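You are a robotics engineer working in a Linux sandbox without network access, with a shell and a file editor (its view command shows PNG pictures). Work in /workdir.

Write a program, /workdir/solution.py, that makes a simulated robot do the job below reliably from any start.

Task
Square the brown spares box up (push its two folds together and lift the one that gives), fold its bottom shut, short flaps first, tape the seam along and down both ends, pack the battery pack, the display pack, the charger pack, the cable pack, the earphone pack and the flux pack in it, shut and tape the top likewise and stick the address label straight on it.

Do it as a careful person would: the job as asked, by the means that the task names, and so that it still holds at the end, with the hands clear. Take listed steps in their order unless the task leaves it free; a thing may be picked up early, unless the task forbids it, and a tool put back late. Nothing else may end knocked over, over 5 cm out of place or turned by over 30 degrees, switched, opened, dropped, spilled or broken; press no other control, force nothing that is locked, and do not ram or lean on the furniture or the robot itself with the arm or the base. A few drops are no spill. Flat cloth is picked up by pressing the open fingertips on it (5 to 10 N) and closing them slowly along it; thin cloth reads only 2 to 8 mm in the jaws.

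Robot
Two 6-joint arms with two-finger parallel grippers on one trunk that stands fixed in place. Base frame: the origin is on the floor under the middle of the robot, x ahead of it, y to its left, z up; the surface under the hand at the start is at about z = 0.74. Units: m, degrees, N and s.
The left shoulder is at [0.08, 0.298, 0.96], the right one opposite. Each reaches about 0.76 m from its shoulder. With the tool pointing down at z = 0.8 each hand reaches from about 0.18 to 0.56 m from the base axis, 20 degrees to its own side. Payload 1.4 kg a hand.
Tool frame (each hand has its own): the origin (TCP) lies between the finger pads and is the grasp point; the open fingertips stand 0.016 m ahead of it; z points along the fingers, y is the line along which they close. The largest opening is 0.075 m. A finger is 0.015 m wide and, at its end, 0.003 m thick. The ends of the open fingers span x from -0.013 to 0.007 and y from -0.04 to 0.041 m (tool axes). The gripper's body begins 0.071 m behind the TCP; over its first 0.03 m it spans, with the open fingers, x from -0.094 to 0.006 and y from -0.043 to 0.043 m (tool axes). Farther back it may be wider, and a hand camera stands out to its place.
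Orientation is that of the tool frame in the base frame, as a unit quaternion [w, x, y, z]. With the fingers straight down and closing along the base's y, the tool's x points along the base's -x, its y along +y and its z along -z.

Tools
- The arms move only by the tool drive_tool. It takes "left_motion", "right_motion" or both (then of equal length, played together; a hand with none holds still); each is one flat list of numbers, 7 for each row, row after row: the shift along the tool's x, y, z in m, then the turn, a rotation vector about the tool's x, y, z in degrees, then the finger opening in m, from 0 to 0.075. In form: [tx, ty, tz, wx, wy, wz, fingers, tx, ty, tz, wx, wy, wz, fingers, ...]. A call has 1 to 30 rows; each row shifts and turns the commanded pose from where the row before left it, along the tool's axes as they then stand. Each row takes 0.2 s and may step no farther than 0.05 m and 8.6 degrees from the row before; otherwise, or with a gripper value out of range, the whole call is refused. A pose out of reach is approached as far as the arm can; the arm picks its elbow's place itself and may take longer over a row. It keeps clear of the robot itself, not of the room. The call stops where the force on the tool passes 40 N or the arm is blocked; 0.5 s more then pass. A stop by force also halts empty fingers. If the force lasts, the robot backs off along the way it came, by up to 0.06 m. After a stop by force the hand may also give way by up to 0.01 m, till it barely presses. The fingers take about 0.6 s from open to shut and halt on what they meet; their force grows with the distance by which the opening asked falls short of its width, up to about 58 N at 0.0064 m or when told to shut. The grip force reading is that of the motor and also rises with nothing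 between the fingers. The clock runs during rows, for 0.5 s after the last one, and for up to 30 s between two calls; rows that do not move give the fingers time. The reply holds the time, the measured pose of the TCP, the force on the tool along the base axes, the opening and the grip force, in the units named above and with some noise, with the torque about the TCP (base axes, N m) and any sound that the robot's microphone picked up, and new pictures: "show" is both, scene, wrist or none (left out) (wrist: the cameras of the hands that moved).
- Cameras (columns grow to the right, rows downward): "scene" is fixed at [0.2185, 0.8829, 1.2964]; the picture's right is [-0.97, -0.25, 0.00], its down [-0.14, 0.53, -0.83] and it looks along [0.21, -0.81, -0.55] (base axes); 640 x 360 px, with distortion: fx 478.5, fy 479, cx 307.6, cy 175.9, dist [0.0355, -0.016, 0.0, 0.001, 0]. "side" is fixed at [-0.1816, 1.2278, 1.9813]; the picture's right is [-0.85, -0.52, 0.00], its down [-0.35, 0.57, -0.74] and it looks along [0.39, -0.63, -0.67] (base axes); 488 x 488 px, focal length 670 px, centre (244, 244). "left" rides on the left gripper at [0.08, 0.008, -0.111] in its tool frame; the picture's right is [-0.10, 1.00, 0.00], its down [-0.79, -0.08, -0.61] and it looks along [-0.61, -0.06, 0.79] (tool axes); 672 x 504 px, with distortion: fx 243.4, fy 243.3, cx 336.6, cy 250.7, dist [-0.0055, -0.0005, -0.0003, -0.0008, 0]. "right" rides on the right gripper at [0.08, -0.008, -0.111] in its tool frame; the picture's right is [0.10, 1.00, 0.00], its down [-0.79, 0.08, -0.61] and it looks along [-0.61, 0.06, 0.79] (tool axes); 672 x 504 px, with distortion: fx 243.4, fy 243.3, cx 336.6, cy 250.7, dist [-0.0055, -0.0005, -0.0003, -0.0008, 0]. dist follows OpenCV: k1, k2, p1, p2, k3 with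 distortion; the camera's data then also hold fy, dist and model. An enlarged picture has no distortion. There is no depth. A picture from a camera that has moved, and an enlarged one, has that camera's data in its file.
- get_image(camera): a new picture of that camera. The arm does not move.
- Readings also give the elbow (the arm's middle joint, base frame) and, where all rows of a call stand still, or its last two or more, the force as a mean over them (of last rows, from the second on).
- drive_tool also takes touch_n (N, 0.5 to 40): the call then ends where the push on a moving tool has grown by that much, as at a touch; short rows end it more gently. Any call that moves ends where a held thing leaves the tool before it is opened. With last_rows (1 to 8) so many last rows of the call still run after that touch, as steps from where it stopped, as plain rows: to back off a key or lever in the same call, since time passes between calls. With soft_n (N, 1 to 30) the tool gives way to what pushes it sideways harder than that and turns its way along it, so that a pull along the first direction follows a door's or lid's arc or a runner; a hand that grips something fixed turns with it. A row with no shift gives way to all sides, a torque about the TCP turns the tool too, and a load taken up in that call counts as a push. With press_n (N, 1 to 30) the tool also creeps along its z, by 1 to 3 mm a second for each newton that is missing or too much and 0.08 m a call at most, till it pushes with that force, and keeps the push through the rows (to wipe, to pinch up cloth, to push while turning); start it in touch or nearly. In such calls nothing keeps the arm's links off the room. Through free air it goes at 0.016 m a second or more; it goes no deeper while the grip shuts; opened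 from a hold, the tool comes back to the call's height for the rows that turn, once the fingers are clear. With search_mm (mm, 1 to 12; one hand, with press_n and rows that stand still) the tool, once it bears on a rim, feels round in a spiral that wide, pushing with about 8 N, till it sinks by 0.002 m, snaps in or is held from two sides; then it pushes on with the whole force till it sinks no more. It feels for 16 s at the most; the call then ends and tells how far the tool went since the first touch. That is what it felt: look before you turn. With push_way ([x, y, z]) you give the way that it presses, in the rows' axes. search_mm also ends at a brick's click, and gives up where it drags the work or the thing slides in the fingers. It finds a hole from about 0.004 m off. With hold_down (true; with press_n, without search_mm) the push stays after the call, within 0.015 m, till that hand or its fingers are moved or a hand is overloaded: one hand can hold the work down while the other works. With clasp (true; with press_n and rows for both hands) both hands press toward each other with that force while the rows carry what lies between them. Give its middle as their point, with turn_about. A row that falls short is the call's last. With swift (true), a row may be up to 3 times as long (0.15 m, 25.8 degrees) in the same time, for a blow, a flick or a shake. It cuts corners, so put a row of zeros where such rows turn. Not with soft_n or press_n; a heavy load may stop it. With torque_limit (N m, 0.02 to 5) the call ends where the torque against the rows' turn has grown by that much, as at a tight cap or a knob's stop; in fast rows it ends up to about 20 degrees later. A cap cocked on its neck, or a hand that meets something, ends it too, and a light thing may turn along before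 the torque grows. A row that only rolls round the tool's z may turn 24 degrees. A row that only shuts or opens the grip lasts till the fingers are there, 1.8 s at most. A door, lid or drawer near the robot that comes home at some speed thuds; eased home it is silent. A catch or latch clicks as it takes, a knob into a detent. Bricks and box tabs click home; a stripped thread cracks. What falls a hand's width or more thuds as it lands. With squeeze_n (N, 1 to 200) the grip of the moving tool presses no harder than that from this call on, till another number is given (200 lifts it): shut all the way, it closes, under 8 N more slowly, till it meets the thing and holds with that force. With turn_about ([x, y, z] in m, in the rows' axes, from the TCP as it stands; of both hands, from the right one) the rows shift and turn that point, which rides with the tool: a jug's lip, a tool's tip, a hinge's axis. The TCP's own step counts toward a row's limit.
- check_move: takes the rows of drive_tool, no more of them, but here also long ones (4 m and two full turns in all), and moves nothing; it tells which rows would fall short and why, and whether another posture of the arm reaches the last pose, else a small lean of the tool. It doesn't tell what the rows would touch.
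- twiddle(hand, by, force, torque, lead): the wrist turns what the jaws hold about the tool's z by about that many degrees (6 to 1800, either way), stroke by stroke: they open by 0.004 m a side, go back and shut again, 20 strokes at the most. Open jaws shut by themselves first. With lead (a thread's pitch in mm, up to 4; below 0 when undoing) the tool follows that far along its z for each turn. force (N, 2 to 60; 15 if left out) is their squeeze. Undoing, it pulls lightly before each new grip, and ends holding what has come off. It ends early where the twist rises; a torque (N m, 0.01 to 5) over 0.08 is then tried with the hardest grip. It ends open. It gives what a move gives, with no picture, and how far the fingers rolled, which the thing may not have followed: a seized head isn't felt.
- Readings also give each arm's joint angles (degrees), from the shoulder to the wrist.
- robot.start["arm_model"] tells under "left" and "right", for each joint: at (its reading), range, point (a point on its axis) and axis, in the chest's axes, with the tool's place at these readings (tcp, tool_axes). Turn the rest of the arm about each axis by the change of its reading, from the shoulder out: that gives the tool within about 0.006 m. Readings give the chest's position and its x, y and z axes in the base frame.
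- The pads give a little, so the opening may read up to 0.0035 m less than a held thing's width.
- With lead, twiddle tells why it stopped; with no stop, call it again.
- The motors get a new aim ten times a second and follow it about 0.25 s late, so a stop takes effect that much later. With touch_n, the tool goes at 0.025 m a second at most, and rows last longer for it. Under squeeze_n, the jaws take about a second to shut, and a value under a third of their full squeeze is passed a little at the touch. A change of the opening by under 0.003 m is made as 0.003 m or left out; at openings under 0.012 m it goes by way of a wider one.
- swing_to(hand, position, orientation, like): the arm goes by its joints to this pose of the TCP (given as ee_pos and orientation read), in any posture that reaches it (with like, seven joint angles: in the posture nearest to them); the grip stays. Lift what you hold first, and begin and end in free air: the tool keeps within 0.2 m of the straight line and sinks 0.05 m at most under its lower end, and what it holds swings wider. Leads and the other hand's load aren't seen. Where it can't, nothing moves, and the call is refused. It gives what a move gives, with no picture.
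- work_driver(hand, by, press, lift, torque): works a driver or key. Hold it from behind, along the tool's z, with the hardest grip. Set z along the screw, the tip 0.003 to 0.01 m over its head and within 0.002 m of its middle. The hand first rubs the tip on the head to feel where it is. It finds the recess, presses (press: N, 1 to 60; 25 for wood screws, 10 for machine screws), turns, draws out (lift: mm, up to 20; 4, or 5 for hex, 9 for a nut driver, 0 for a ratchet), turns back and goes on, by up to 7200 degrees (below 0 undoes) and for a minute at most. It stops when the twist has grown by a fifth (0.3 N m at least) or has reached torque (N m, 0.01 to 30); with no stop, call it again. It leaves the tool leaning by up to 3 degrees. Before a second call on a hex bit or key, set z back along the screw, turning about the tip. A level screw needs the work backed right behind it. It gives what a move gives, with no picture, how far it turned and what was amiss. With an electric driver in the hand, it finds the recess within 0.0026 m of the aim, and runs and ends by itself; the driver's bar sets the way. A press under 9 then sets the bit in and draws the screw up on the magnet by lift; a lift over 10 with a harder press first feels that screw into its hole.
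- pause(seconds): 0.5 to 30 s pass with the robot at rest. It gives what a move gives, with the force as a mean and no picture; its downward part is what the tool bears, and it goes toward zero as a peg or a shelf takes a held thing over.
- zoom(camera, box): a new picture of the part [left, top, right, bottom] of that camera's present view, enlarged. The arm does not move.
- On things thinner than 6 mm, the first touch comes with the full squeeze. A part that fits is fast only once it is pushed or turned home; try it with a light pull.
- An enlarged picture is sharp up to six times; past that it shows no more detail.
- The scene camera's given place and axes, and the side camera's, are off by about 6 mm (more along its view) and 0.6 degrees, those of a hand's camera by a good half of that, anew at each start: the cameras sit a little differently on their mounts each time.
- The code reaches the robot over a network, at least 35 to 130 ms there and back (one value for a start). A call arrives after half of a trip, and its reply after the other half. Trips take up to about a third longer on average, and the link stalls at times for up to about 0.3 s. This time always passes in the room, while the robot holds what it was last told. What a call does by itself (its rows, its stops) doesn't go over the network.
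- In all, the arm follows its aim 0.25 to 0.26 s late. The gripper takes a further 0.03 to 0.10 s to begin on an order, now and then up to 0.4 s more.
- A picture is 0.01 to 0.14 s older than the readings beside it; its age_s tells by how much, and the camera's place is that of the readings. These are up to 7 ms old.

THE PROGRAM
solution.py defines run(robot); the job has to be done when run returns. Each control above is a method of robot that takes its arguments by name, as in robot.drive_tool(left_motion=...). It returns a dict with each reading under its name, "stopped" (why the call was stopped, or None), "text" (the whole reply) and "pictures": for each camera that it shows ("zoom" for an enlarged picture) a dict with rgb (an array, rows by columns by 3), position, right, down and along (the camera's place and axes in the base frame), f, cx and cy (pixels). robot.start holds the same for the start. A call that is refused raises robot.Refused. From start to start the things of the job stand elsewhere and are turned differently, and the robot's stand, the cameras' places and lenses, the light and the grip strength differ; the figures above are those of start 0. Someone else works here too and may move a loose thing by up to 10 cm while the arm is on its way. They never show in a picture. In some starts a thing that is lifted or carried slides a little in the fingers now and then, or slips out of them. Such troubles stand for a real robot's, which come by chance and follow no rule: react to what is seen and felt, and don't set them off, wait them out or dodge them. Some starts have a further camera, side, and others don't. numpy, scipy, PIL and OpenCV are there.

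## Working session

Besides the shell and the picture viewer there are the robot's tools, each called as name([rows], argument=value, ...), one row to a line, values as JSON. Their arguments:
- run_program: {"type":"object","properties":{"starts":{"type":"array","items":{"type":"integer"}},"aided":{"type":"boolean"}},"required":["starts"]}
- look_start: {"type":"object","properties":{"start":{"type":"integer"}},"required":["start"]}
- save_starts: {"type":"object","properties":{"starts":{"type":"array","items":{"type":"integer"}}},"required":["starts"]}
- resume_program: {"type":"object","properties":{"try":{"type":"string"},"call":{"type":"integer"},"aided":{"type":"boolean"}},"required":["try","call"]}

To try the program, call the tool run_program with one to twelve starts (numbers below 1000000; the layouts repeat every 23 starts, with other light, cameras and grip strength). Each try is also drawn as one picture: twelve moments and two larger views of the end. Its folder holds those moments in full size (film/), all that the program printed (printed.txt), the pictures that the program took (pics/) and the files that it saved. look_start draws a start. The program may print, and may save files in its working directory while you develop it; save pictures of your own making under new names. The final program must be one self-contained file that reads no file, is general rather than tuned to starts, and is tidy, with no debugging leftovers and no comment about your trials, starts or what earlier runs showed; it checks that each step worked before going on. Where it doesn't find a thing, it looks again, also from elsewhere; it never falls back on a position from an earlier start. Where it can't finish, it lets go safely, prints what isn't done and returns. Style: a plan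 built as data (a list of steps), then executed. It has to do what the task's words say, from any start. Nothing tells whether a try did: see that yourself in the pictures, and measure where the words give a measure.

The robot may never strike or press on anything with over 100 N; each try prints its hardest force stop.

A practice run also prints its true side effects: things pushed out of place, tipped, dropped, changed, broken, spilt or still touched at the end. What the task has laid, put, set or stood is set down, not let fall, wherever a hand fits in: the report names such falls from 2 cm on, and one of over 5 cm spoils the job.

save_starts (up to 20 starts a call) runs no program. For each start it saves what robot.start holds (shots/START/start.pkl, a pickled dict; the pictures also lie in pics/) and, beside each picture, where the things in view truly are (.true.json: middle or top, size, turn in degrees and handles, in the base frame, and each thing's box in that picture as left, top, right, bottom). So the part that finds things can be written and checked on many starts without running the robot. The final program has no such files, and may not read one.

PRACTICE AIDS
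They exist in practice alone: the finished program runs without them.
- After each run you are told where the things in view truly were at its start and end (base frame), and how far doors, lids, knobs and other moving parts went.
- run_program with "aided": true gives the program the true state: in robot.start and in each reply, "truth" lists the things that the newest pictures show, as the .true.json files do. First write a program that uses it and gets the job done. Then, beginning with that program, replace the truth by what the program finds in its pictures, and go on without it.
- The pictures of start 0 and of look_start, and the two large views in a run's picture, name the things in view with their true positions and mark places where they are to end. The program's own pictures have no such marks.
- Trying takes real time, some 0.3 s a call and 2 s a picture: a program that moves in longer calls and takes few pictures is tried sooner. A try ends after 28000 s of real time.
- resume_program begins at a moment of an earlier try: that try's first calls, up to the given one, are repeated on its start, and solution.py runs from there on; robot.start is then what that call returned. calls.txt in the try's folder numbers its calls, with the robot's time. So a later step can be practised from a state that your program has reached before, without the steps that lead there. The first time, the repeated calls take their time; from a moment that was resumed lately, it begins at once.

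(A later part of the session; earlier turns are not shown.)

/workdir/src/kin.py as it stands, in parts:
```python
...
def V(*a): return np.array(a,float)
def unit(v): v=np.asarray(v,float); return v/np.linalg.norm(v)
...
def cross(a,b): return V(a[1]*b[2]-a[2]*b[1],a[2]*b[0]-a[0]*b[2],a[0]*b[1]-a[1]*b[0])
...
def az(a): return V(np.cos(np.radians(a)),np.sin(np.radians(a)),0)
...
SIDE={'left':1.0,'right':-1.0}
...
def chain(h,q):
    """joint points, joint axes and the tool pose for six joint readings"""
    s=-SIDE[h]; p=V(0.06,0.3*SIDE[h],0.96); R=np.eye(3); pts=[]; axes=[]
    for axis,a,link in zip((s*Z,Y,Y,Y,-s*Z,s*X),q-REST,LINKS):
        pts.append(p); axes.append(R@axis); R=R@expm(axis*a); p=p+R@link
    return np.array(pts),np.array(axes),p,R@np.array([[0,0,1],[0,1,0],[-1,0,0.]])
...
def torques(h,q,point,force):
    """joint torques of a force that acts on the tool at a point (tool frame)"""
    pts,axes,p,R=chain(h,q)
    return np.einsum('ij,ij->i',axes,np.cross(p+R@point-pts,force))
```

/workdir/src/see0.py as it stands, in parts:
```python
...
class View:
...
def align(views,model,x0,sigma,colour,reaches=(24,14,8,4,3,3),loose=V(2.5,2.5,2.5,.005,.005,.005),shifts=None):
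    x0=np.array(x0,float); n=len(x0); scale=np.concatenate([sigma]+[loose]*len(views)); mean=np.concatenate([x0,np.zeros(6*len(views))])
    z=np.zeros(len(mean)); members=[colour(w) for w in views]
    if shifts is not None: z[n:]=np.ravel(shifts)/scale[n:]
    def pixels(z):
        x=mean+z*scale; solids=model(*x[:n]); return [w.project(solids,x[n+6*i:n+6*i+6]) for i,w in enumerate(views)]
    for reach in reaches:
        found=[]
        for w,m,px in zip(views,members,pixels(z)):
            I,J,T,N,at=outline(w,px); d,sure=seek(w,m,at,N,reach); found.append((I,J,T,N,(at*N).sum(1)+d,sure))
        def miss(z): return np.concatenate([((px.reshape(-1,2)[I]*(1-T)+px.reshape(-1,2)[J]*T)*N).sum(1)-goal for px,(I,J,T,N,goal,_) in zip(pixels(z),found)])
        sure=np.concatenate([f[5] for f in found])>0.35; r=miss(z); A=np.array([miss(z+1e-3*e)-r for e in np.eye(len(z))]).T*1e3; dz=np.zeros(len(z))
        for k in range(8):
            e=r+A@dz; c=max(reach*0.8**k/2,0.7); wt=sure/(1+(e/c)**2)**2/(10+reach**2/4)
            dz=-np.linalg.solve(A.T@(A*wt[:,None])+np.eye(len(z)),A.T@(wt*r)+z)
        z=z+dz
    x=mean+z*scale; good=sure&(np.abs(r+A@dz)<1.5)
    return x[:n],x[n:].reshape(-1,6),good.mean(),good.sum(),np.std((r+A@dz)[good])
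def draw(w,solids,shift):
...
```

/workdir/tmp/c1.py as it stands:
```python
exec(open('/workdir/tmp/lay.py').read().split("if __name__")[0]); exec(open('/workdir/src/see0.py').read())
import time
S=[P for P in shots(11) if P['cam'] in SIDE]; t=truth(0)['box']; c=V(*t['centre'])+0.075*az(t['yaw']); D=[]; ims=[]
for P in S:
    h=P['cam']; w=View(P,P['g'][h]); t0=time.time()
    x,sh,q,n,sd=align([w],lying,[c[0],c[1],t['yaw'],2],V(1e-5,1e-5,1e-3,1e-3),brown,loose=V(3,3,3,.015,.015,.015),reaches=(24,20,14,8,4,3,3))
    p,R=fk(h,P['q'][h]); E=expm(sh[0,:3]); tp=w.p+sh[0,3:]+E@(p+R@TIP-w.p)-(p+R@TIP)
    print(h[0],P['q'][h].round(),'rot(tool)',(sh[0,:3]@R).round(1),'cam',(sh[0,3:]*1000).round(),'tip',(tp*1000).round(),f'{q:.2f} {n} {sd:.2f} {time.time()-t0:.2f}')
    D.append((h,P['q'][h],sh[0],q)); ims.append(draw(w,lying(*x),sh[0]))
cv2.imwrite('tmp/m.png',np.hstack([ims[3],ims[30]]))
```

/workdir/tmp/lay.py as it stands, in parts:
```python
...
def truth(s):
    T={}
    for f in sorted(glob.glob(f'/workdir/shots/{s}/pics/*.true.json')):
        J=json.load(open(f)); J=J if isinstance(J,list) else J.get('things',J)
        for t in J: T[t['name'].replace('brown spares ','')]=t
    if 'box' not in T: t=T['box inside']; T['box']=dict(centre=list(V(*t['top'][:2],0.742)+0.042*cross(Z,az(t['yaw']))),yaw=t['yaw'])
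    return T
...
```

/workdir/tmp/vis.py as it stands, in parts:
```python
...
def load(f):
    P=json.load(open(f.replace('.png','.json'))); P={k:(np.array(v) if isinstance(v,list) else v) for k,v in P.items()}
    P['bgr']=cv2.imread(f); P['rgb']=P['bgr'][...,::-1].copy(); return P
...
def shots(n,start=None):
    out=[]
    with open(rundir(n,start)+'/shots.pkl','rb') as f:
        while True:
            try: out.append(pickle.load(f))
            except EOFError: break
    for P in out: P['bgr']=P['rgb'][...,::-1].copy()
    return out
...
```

View /workdir/tmp/m.png

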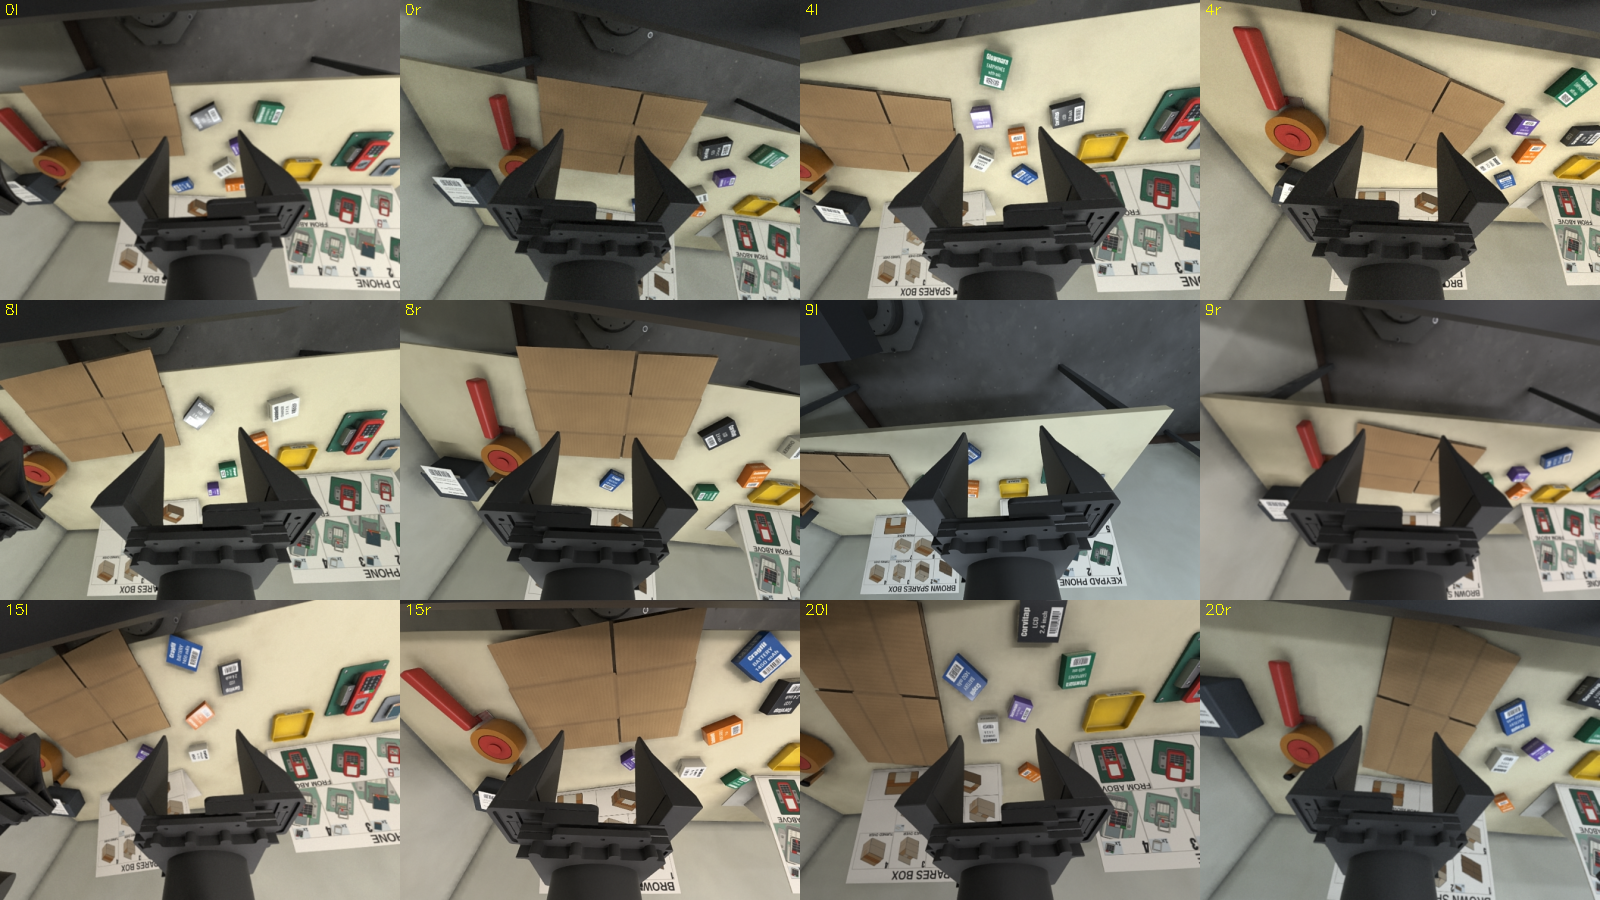

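```bash
cd /workdir && rm -f tmp/m.png; sed -i 's/^import time/import time; TIP=V(0,0,0.016)/' tmp/c1.py && python3 tmp/c1.py
```

```text
l [16.  5. 85. 81. 97.  4.] rot(tool) [ 1.9 -0.  -2.5] cam [-3. -4.  5.] tip [-2. -5.  6.] 0.84 91 0.41 0.05
l [ 11.  12.  79.  78.  82. -11.] rot(tool) [ 1.9 -0.1 -2.3] cam [-2. -1.  4.] tip [-2. -2.  4.] 0.85 87 0.34 0.04
l [19. 17. 67. 86. 59. 26.] rot(tool) [ 1.4 -0.1 -2. ] cam [-4.  1.  5.] tip [-3.  1.  5.] 0.67 66 0.46 0.04
l [25. 26. 63. 82. 61. 15.] rot(tool) [ 1.5  0.  -2.4] cam [-5.  2.  4.] tip [-5.  2.  4.] 0.75 91 0.47 0.05
l [29. 34. 65. 72. 68.  9.] rot(tool) [ 1.5 -0.  -2.5] cam [-5.  3.  4.] tip [-4.  3.  5.] 0.88 87 0.48 0.05
l [ 27.  -1. 104.  60.  70.  48.] rot(tool) [ 1.   0.7 -1.9] cam [-6. -1.  5.] tip [-7. -1.  4.] 0.73 55 0.49 0.04
l [ 23. -15.  88.  60.  72.  83.] rot(tool) [ 0.2  1.1 -1.4] cam [-8. -2.  6.] tip [-10.  -4.   5.] 0.96 111 0.59 0.05
l [ 19.  -5. 134.  49.  56. 106.] rot(tool) [ 0.9  1.1 -1.3] cam [-1.  3.  2.] tip [-1.  0.  2.] 0.88 91 0.32 0.05
l [ 11.   4. 126.  29.  57. -10.] rot(tool) [ 2.  -0.5 -2.2] cam [-6.  3.  4.] tip [-6.  2.  6.] 0.82 66 0.19 0.04
l [ 13.  -2. 102.  53.  96. -39.] rot(tool) [ 2.2 -1.1 -2.4] cam [-0.  3. -1.] tip [-0.  0.  1.] 0.78 70 0.45 0.04
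l [ 15.   1.  96.  65.  75. -73.] rot(tool) [ 0.7 -0.1 -2.1] cam [-3.  2.  2.] tip [-2.  1.  3.] 0.76 58 0.56 0.04
l [ 22.  -5.  77.  68.  79. -89.] rot(tool) [ 0.5 -1.  -1.7] cam [-4. -3. -2.] tip [-5. -5. -0.] 0.78 72 0.36 0.04
l [  26.   17.   81.   73.   73. -105.] rot(tool) [ 0.3 -0.1 -2.2] cam [-4.  3.  1.] tip [-2.  1.  1.] 0.84 83 0.42 0.04
l [ 14.   2.  62.  84.  74. -75.] rot(tool) [ 0.7 -1.4 -1.5] cam [-3. -1. -1.] tip [-4. -3.  2.] 0.82 69 0.50 0.04
l [ 11.  -5. 101.  85.  62. -95.] rot(tool) [-0.1 -0.4 -1.8] cam [-4.  3.  2.] tip [-1.  2.  3.] 0.69 55 0.57 0.04
l [ 36. -17. 119.  62.  83. -96.] rot(tool) [ 0.3 -1.  -1.4] cam [-5.  5.  1.] tip [-6.  3.  3.] 0.72 61 0.52 0.04
l [ 49. -16.  89.  64.  97. -94.] rot(tool) [ 0.6 -1.2 -1.6] cam [-4. -1. -3.] tip [-6. -3. -2.] 0.85 86 0.45 0.04
l [  43.  -20.   97.   47.   88. -108.] rot(tool) [ 0.6 -1.5 -1.2] cam [-4. -1. -5.] tip [-8. -2. -5.] 0.83 88 0.43 0.04
l [ 73. -15.  98.  69. 109. -79.] rot(tool) [ 1.4 -1.  -1.4] cam [-3.  1. -4.] tip [-6.  1. -4.] 0.75 68 0.40 0.04
l [ 74. -19. 119.  82. 122. -94.] rot(tool) [ 1.  -1.7 -2.6] cam [-1.  6.  0.] tip [-5.  3.  0.] 0.89 107 0.52 0.05
l [ 41.   6. 102.  52. 102.  20.] rot(tool) [ 1.4  1.  -1.6] cam [-6. -2.  4.] tip [-7. -2.  2.] 0.84 78 0.44 0.04
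l [47. 20. 72. 65. 96. 90.] rot(tool) [ 0.2  0.4 -2. ] cam [-5.  1.  1.] tip [-7.  2. -1.] 0.82 87 0.37 0.04
r [ 21. -14. 100.  78.  61. -37.] rot(tool) [-0.   1.4 -2. ] cam [ 2. -5.  1.] tip [-2. -5. -2.] 0.87 74 0.49 0.04
r [ 32.   4. 101.  56.  74. -23.] rot(tool) [ 0.5  1.7 -2.7] cam [ 3. -6. -0.] tip [-1. -7. -4.] 0.79 62 0.31 0.04
r [ 25.  -2. 116.  42.  65. -10.] rot(tool) [ 0.5  1.7 -2.6] cam [ 2. -7. -1.] tip [-2. -6. -4.] 0.80 64 0.42 0.04
r [ 11. -17. 113.  40.  77. -44.] rot(tool) [-1.2  1.  -2.6] cam [ 0. -4. -3.] tip [-4. -2. -7.] 0.77 95 0.41 0.04
r [ 27. -18.  87.  70.  76. -87.] rot(tool) [-1.4  0.4 -2.8] cam [ 1. -3. -2.] tip [-3. -6. -7.] 0.96 82 0.48 0.04
r [  42.   -4.   88.   65.   84. -100.] rot(tool) [-1.8  0.1 -2.9] cam [ 2.  1. -2.] tip [-2. -5. -6.] 0.84 76 0.38 0.04
r [ 67. -12.  97.  67. 110. -97.] rot(tool) [-1.5  0.  -4.2] cam [ 3. -2. -2.] tip [  1. -11.  -6.] 0.85 70 0.47 0.04
r [  72.   -8.  106.   78.  123. -103.] rot(tool) [-1.4 -0.  -4.1] cam [ 1. -2.  1.] tip [  0. -11.   2.] 0.81 93 0.40 0.04
r [  81.   -2.   86.   71.  119. -106.] rot(tool) [-1.3 -0.1 -4.4] cam [ 4. -3. -6.] tip [  5. -12.  -7.] 0.95 77 0.50 0.04
r [ 73.   8.  87.  68. 120. -71.] rot(tool) [-0.5  0.6 -3.7] cam [ 4. -5. -4.] tip [  3. -11.  -7.] 0.63 56 0.55 0.04
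r [ 31.  -6.  81.  85.  78. -65.] rot(tool) [-0.8  1.3 -3.3] cam [ 2. -2. -1.] tip [-4. -5. -5.] 0.89 72 0.37 0.04
r [  17.   27.   90.   79.   61. -103.] rot(tool) [-1.2  0.3 -2.5] cam [6. 7. 1.] tip [1. 3. 1.] 0.91 78 0.41 0.04
r [  11.   41.   58.   74.   48. -105.] rot(tool) [-1.4 -0.2 -1.4] cam [ 5.  1. -1.] tip [ 1. -1. -2.] 0.71 64 0.55 0.04
r [ 13.   9. 110.  65.  58. -93.] rot(tool) [-1.1  0.4 -2.1] cam [5. 5. 1.] tip [-1.  3. -0.] 0.91 97 0.37 0.04
r [ 23.   1. 134.  13.  55.  30.] rot(tool) [ 1.5  0.9 -2.1] cam [  2. -10.  -4.] tip [-0. -9. -6.] 0.80 102 0.37 0.04
r [ 17.   3.  93.  40.  54. 104.] rot(tool) [ 1.8 -0.6 -2. ] cam [ 0. -3. -7.] tip [-0. -5. -8.] 0.81 74 0.27 0.04
r [ 48.   1.  78.  56.  84. 106.] rot(tool) [ 2.6 -0.7 -2.9] cam [ 4. -8. -8.] tip [  3. -10.  -8.] 0.95 90 0.47 0.04
r [32.  1. 76. 63. 62. 71.] rot(tool) [ 2.3 -0.3 -2.5] cam [ -2.  -1. -10.] tip [ -2.  -2. -11.] 0.93 124 0.55 0.04
r [30.  4. 75. 84. 85. 57.] rot(tool) [ 2.1  0.2 -3. ] cam [-5. -3. -5.] tip [-6. -2. -6.] 0.84 87 0.36 0.04
r [34. 13. 65. 85. 84. 65.] rot(tool) [ 2.3 -0.3 -3. ] cam [-3. -5. -6.] tip [-4. -6. -6.] 0.98 108 0.47 0.04
r [ 43.  20.  74.  77. 103.  41.] rot(tool) [ 2.2  0.5 -3.4] cam [-2. -7. -0.] tip [-3. -7. -1.] 0.87 118 0.52 0.04
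r [  69.   38.   42.   74.  115. -104.] rot(tool) [-1.  -0.1 -4.1] cam [ 1. -5.  3.] tip [ -0. -13.   0.] 0.93 64 0.57 0.04
```

View /workdir/tmp/m.png

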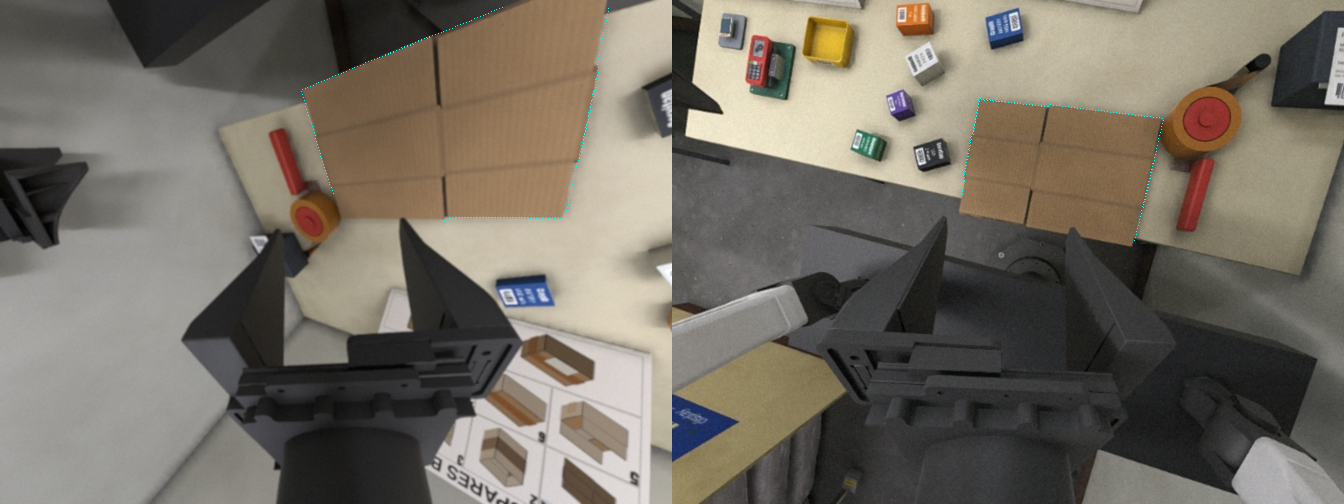

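```bash
cd /workdir && rm -f tmp/m.png; python3 - <<'E'
s=open('src/see0.py').read()
s=s.replace("    return x[:n],x[n:].reshape(-1,6),good","    global INFO; H=A.T@(A*(good/2)[:,None]); INFO=(H/np.outer(scale,scale),(H@z-A.T@(good/2*(r+A@dz)))/scale)\n    return x[:n],x[n:].reshape(-1,6),good")
open('src/see0.py','w').write(s)
E
cat > tmp/c2.py <<'E'
exec(open('/workdir/tmp/lay.py').read().split("if __name__")[0]); exec(open('/workdir/src/see0.py').read())
TIP=V(0,0,0.016)
S=[P for P in shots(11) if P['cam'] in SIDE]; t=truth(0)['box']; c=V(*t['centre'])+0.075*az(t['yaw']); D=[]
for P in S:
    h=P['cam']; w=View(P,P['g'][h])
    x,sh,q,n,sd=align([w],lying,[c[0],c[1],t['yaw'],2],V(1e-5,1e-5,1e-3,1e-3),brown,loose=V(3,3,3,.015,.015,.015),reaches=(24,20,14,8,4,3,3))
    D.append((h,P['q'][h],w.p,INFO[0][4:,4:],INFO[1][4:],P['aim'][h]))
def twist(a,p,cam): return np.concatenate([a,cross(a,cam-p)*np.pi/180])
def basis(h,q,cam,aim,parts):
    pts,axes,p,R=chain(h,q); J=[twist(a,o,cam) for a,o in zip(axes,pts)]; G=[]; sg=[]
    if 'o' in parts: G+=J; sg+=[2]*6
    if 'm' in parts: G+=[twist(a,cam,cam) for a in R.T]+[np.concatenate([[0,0,0],a]) for a in R.T]; sg+=[0.4]*3+[0.003]*3
    if 'g' in parts:
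        tau=torques(h,q,V(-0.03,0,-0.1),-8*Z); tau[1]+=torques(h,q,R.T@(pts[2]-p),-15*Z)[1]
        G+=[j*x for j,x in zip(J[1:],tau[1:])]; sg+=[0.3,0.3,1,1,1]
    if 'b' in parts: G+=[j*np.clip((a-x)/b,-1,1) for j,a,x,b in zip(J,aim,q,(0.25,1,.8,1.1,1.1,.8))]; sg+=[0.5]*6
    if 's' in parts: G+=[j*(x-x0)/60 for j,x,x0 in zip(J,q,(30,10,90,70,90,0))]; sg+=[1]*6
    if 't' in parts: G+=[twist(a,pts[0],cam) for a in(X,Y)]+[np.concatenate([[0,0,0],a]) for a in(X,Y,Z)]; sg+=[1,1]+[0.004]*3
    if 'x' in parts:
        for k in range(1,6):
            e=unit(cross(axes[k],axes[k-1] if abs(axes[k]@axes[k-1])<0.9 else pts[k]-pts[k-1])); G+=[twist(e,pts[k],cam),twist(cross(e,axes[k]),pts[k],cam)]; sg+=[0.7]*2
    return np.array(G).T*sg,np.array(sg)
for parts in ('','m','om','omg','omb','oms','omt','omx','omgb','omgs','omgt','omgx','omgstx','omgstxb'):
    out=f'{parts:8s}'
    for h in SIDE:
        d=[x for x in D if x[0]==h]; Gs=[basis(h,q,cam,aim,parts)[0] if parts else np.zeros((6,1)) for _,q,cam,_,_,aim in d]
        H=sum(G.T@x[3]@G for G,x in zip(Gs,d))+np.eye(Gs[0].shape[1]); z=np.linalg.solve(H,sum(G.T@x[4] for G,x in zip(Gs,d)))
        chi=[]
        for G,x in zip(Gs,d):
            Pm=np.diag(1/V(3,3,3,.015,.015,.015)**2); m=np.linalg.solve(x[3]+Pm,x[4]+Pm@G@z)-G@z; chi.append(m@x[3]@m)
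        out+=f' {h} chi {np.mean(chi):7.1f} prior {z@z:5.1f}'
        if parts in('om','omg','omgb','omgs'): out+=' '+str((z*basis(h,*d[0][1:3],d[0][5],parts)[1]*np.where(basis(h,*d[0][1:3],d[0][5],parts)[1]<0.01,1000,1)).round(1))+'\n        '
    print(out)
E
python3 tmp/c2.py
```

```text
         left chi  2802.3 prior   0.0 right chi  5828.4 prior   0.0
m        left chi   978.5 prior 103.1 right chi  3432.6 prior  92.3
om       left chi   123.2 prior  16.7 [-0.9  0.1  0.5 -0.3 -1.9  1.4  0.  -0.7 -0.7  6.4 -2.6 -5.9]
         right chi   144.8 prior  14.3 [-0.5  0.3 -0.4  2.1  0.2 -4.2 -0.5  0.2  0.7 -3.5 -4.6 -1.3]
        
omg      left chi   114.0 prior  27.0 [-1.  -0.1  0.  -0.4 -1.9  1.5  0.  -0.7 -0.5  6.8 -2.  -4.4 -0.   0.3  0.   0.   3.5]
         right chi    83.1 prior  12.7 [-0.5  1.1 -0.2  1.4  0.2 -3.9 -0.2  0.2  0.3 -4.8 -3.  -2.9 -0.1 -0.1  0.5 -1.3 -0.2]
        
omb      left chi    58.8 prior  14.2 right chi   107.6 prior  16.1
oms      left chi   110.6 prior  13.7 right chi    69.2 prior  11.3
omt      left chi    65.3 prior  21.9 right chi    42.5 prior  22.7
omx      left chi    98.6 prior  22.4 right chi   111.8 prior  48.1
omgb     left chi    50.9 prior  14.2 [-0.8  0.4 -1.3  0.  -1.9  1.7  0.2 -0.2 -0.2  4.   0.  -5.6 -0.   0.6 -0.   0.5  0.2 -0.3  0.2  0.1 -0.  -0.2 -0.4]
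         right chi    45.8 prior  11.8 [-0.5  1.1 -0.8  2.   0.2 -4.2 -0.1 -0.1  0.4 -2.2 -2.1 -0.1 -0.  -0.1  0.8 -1.3  0.6 -0.2 -0.1  0.1 -0.1 -0.2 -0.1]
        
omgs     left chi   103.7 prior  38.0 [-0.9  0.7  0.4 -0.6 -1.9  1.6  0.  -0.9 -0.5  6.7 -1.9 -5.3 -0.2  0.3 -0.4 -2.2  3.3 -0.7  0.5 -0.8 -0.7 -1.4 -0. ]
         right chi    66.1 prior  18.3 [-0.5  1.5  0.   2.1  0.1 -3.7 -0.1  0.2  0.1 -3.3 -2.7 -2.6  0.  -0.6  0.2  0.2 -0.6 -0.9 -1.6 -0.6 -1.1  0.1  0. ]
        
omgt     left chi    49.2 prior  43.4 right chi    35.5 prior  31.3
omgx     left chi    92.7 prior  34.7 right chi    71.9 prior  25.3
omgstx   left chi    35.4 prior  41.6 right chi    30.4 prior  41.2
omgstxb  left chi    12.3 prior  23.2 right chi    18.8 prior  20.7
```

```bash
cd /workdir
ls runs | tr '\n' ' '; echo; for r in runs/02[2-4]_*; do echo "== $r"; grep -v TEXT $r/printed.txt | cut -c1-130 | grep -v '^\[' ; done
```

```text
003_start19 004_start12 005_start12 006_start12 007_start12 008_start12 009_start12 010_start16 011_start0 011_start13 012_start16 013_start16 014_start16 015_start16 016_start16 017_start13 018_start13 019_start12 020_start12 021_start12 021_start16 022_start12 023_start12 024_start12 025_start12 026_start12 027_start12 028_start12 029_start12 030_start12 031_start12 032_start12 033_start12 034_start12 035_start12 036_start12 037_start12 038_start12 039_start12 040_start12 041_start12 042_start12 043_start12 044_start12 045_start12 046_start12 047_start12 048_start12 049_start12 050_start12 051_start12 052_start12 053_start12 054_start12 055_start12 056_start12 057_start12 
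== runs/022_start12
   box [0.318, 0.168, 0.749] -84.0 4 th [2.0] 
   box [0.318, 0.168, 0.742] -84.0 0 th [12.1] 
   box [0.318, 0.168, 0.742] -84.0 0 th [12.2] 
   STOP stopped in row 3 (right hand): the arm was blocked; the commanded pose is now the measured one
   box [0.318, 0.169, 0.745] -85.0 2 th [9.1] 
   box [0.317, 0.169, 0.742] -85.0 0 th [27.4] 
   box [0.318, 0.168, 0.742] -85.0 0 th [3.5] 
== runs/023_start12
   box [0.317, 0.169, 0.749] -84.0 4 th [2.0] 
   box [0.318, 0.169, 0.742] -84.0 0 th [12.7] 
   box [0.315, 0.17, 0.761] -85.0 10 th [8.9] 
   box [0.315, 0.167, 0.742] -85.0 0 th [2.0] 
== runs/024_start12
   box [0.318, 0.168, 0.749] -84.0 4 th [2.0] 
   box [0.318, 0.168, 0.742] -84.0 0 th [12.4] 
   box [0.317, 0.166, 0.743] -85.0 1 th [100.0] LT=5
   box [0.316, 0.166, 0.742] -85.0 0 th [45.1] 
   box [0.316, 0.166, 0.742] -85.0 0 th [45.1] 
   box [0.317, 0.17, 0.742] -84.0 0 th [48.3] 
   box [0.319, 0.157, 0.748] -86.0 3 th [122.5] LT=6
   box [0.318, 0.155, 0.742] -87.0 0 th [126.7] 
   box [0.322, 0.192, 0.742] -87.0 0 th [135.0] 
   box [0.314, 0.164, 0.742] -87.0 0 th [92.3] 
```

```bash
cd /workdir && cat runs/*/printed.txt | grep -E "TEXT|STOP" | sed 's/[0-9.]\+/N/g' | sort | uniq -c | sort -rn | cut -c1-330 | head -20; python3 -c "
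import pickle;s=pickle.load(open('shots/3/start.pkl','rb'));print(s.keys());print(s['text'][:1500])"; head -c 700 runs/055_start12/calls.txt
```

```text
     23    TEXT ['stops so far: N']
      7    TEXT ['taken']
      4    TEXT ['stopped in row N (right hand): the force on the tool passed its limit at N N (the readings are from after the stop); the commanded pose is now the measured one']
      4    STOP stopped in row N (right hand): the force on the tool passed its limit at N N (the readings are from after the stop); the commanded pose is now the measured one
      1    TEXT ['the right forearm leant on something, up to N N', 'hardest press of base, trunk or arm so far: N N', 'stopped in row N (right hand): the arm was blocked (forearm on something outside); the commanded pose is now the measured one']
      1    TEXT ['stops so far: N', 'stopped in row N (right hand): the arm was blocked (hand on something outside); the commanded pose is now the measured one']
      1    TEXT ['stopped in row N (right hand): the arm was blocked; the commanded pose is now the measured one']
      1    TEXT ['heard: snap']
      1    TEXT ['heard: rip']
      1    STOP stopped in row N (right hand): the arm was blocked; the commanded pose is now the measured one
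      1    STOP stopped in row N (right hand): the arm was blocked (hand on something outside); the commanded pose is now the measured one
      1    STOP stopped in row N (right hand): the arm was blocked (forearm on something outside); the commanded pose is now the measured one
dict_keys(['stopped', 'text', 'clock', 'left_ee_pos', 'left_orientation', 'left_force', 'left_torque', 'left_grip_width', 'left_grasp_force', 'left_joint angles', 'left_elbow', 'right_ee_pos', 'right_orientation', 'right_force', 'right_torque', 'right_grip_width', 'right_grasp_force', 'right_joint angles', 'right_elbow', 'chest position', 'chest axes', 'pictures', 'arm_model'])
clock: 0.0
left_ee_pos: [0.3033, 0.2515, 0.9533]
left_orientation: [-0.001, 0.002, 1.0, -0.006]
left_force: [0.2, 0.5, 0.0]
left_torque: [-0.01, 0.03, -0.01]
left_grip_width: 0.0749
left_grasp_force: 0.1
left_joint angles: [9.2, 4.5, 0.0, 106.0, 69.5, 89.3, 9.0]
left_elbow: [0.1001, 0.2929, 1.2231]
right_ee_pos: [0.2681, -0.0076, 0.9762]
right_orientation: [-0.004, -0.009, 1.0, -0.008]
right_force: [-1.3, -0.7, -0.3]
right_torque: [0.01, 0.03, -0.01]
right_grip_width: 0.0749
right_grasp_force: 0.1
right_joint angles: [49.4, 26.9, 0.0, 72.1, 81.9, 90.2, 48.4]
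right_elbow: [0.151, -0.1941, 1.1949]
chest position: [-0.0, 0.0002, 0.9601]
chest axes: [[1.0, -0.0002, 0.0], [0.0002, 1.0, 0.0], [0.0, 0.0, 1.0]]
1 2.6 s drive_tool
2 4.2 s drive_tool
3 5.7 s drive_tool
4 6.7 s drive_tool
5 7.9 s drive_tool
6 9.1 s drive_tool
7 10.6 s drive_tool
8 12.0 s drive_tool
9 12.1 s get_image
10 13.7 s drive_tool
11 13.8 s get_image
12 19.0 s drive_tool
13 19.1 s get_image
14 21.8 s pause
15 24.4 s drive_tool
16 24.5 s get_image
17 25.3 s drive_tool
18 25.5 s get_image
19 27.5 s drive_tool
20 30.2 s drive_tool
21 30.3 s get_image
22 34.6 s drive_tool
23 34.7 s get_image
24 35.5 s drive_tool
25 36.5 s drive_tool
26 39.0 s drive_tool
27 39.1 s get_image
28 41.7 s drive_tool
29 41.8 s get_image
30 49.5 s pause
31 53.5 s drive_tool
32 53.6 s get_image
33 55.0 s drive_tool
34 56.3 s drive_tool
35 57.5 s drive_tool
```

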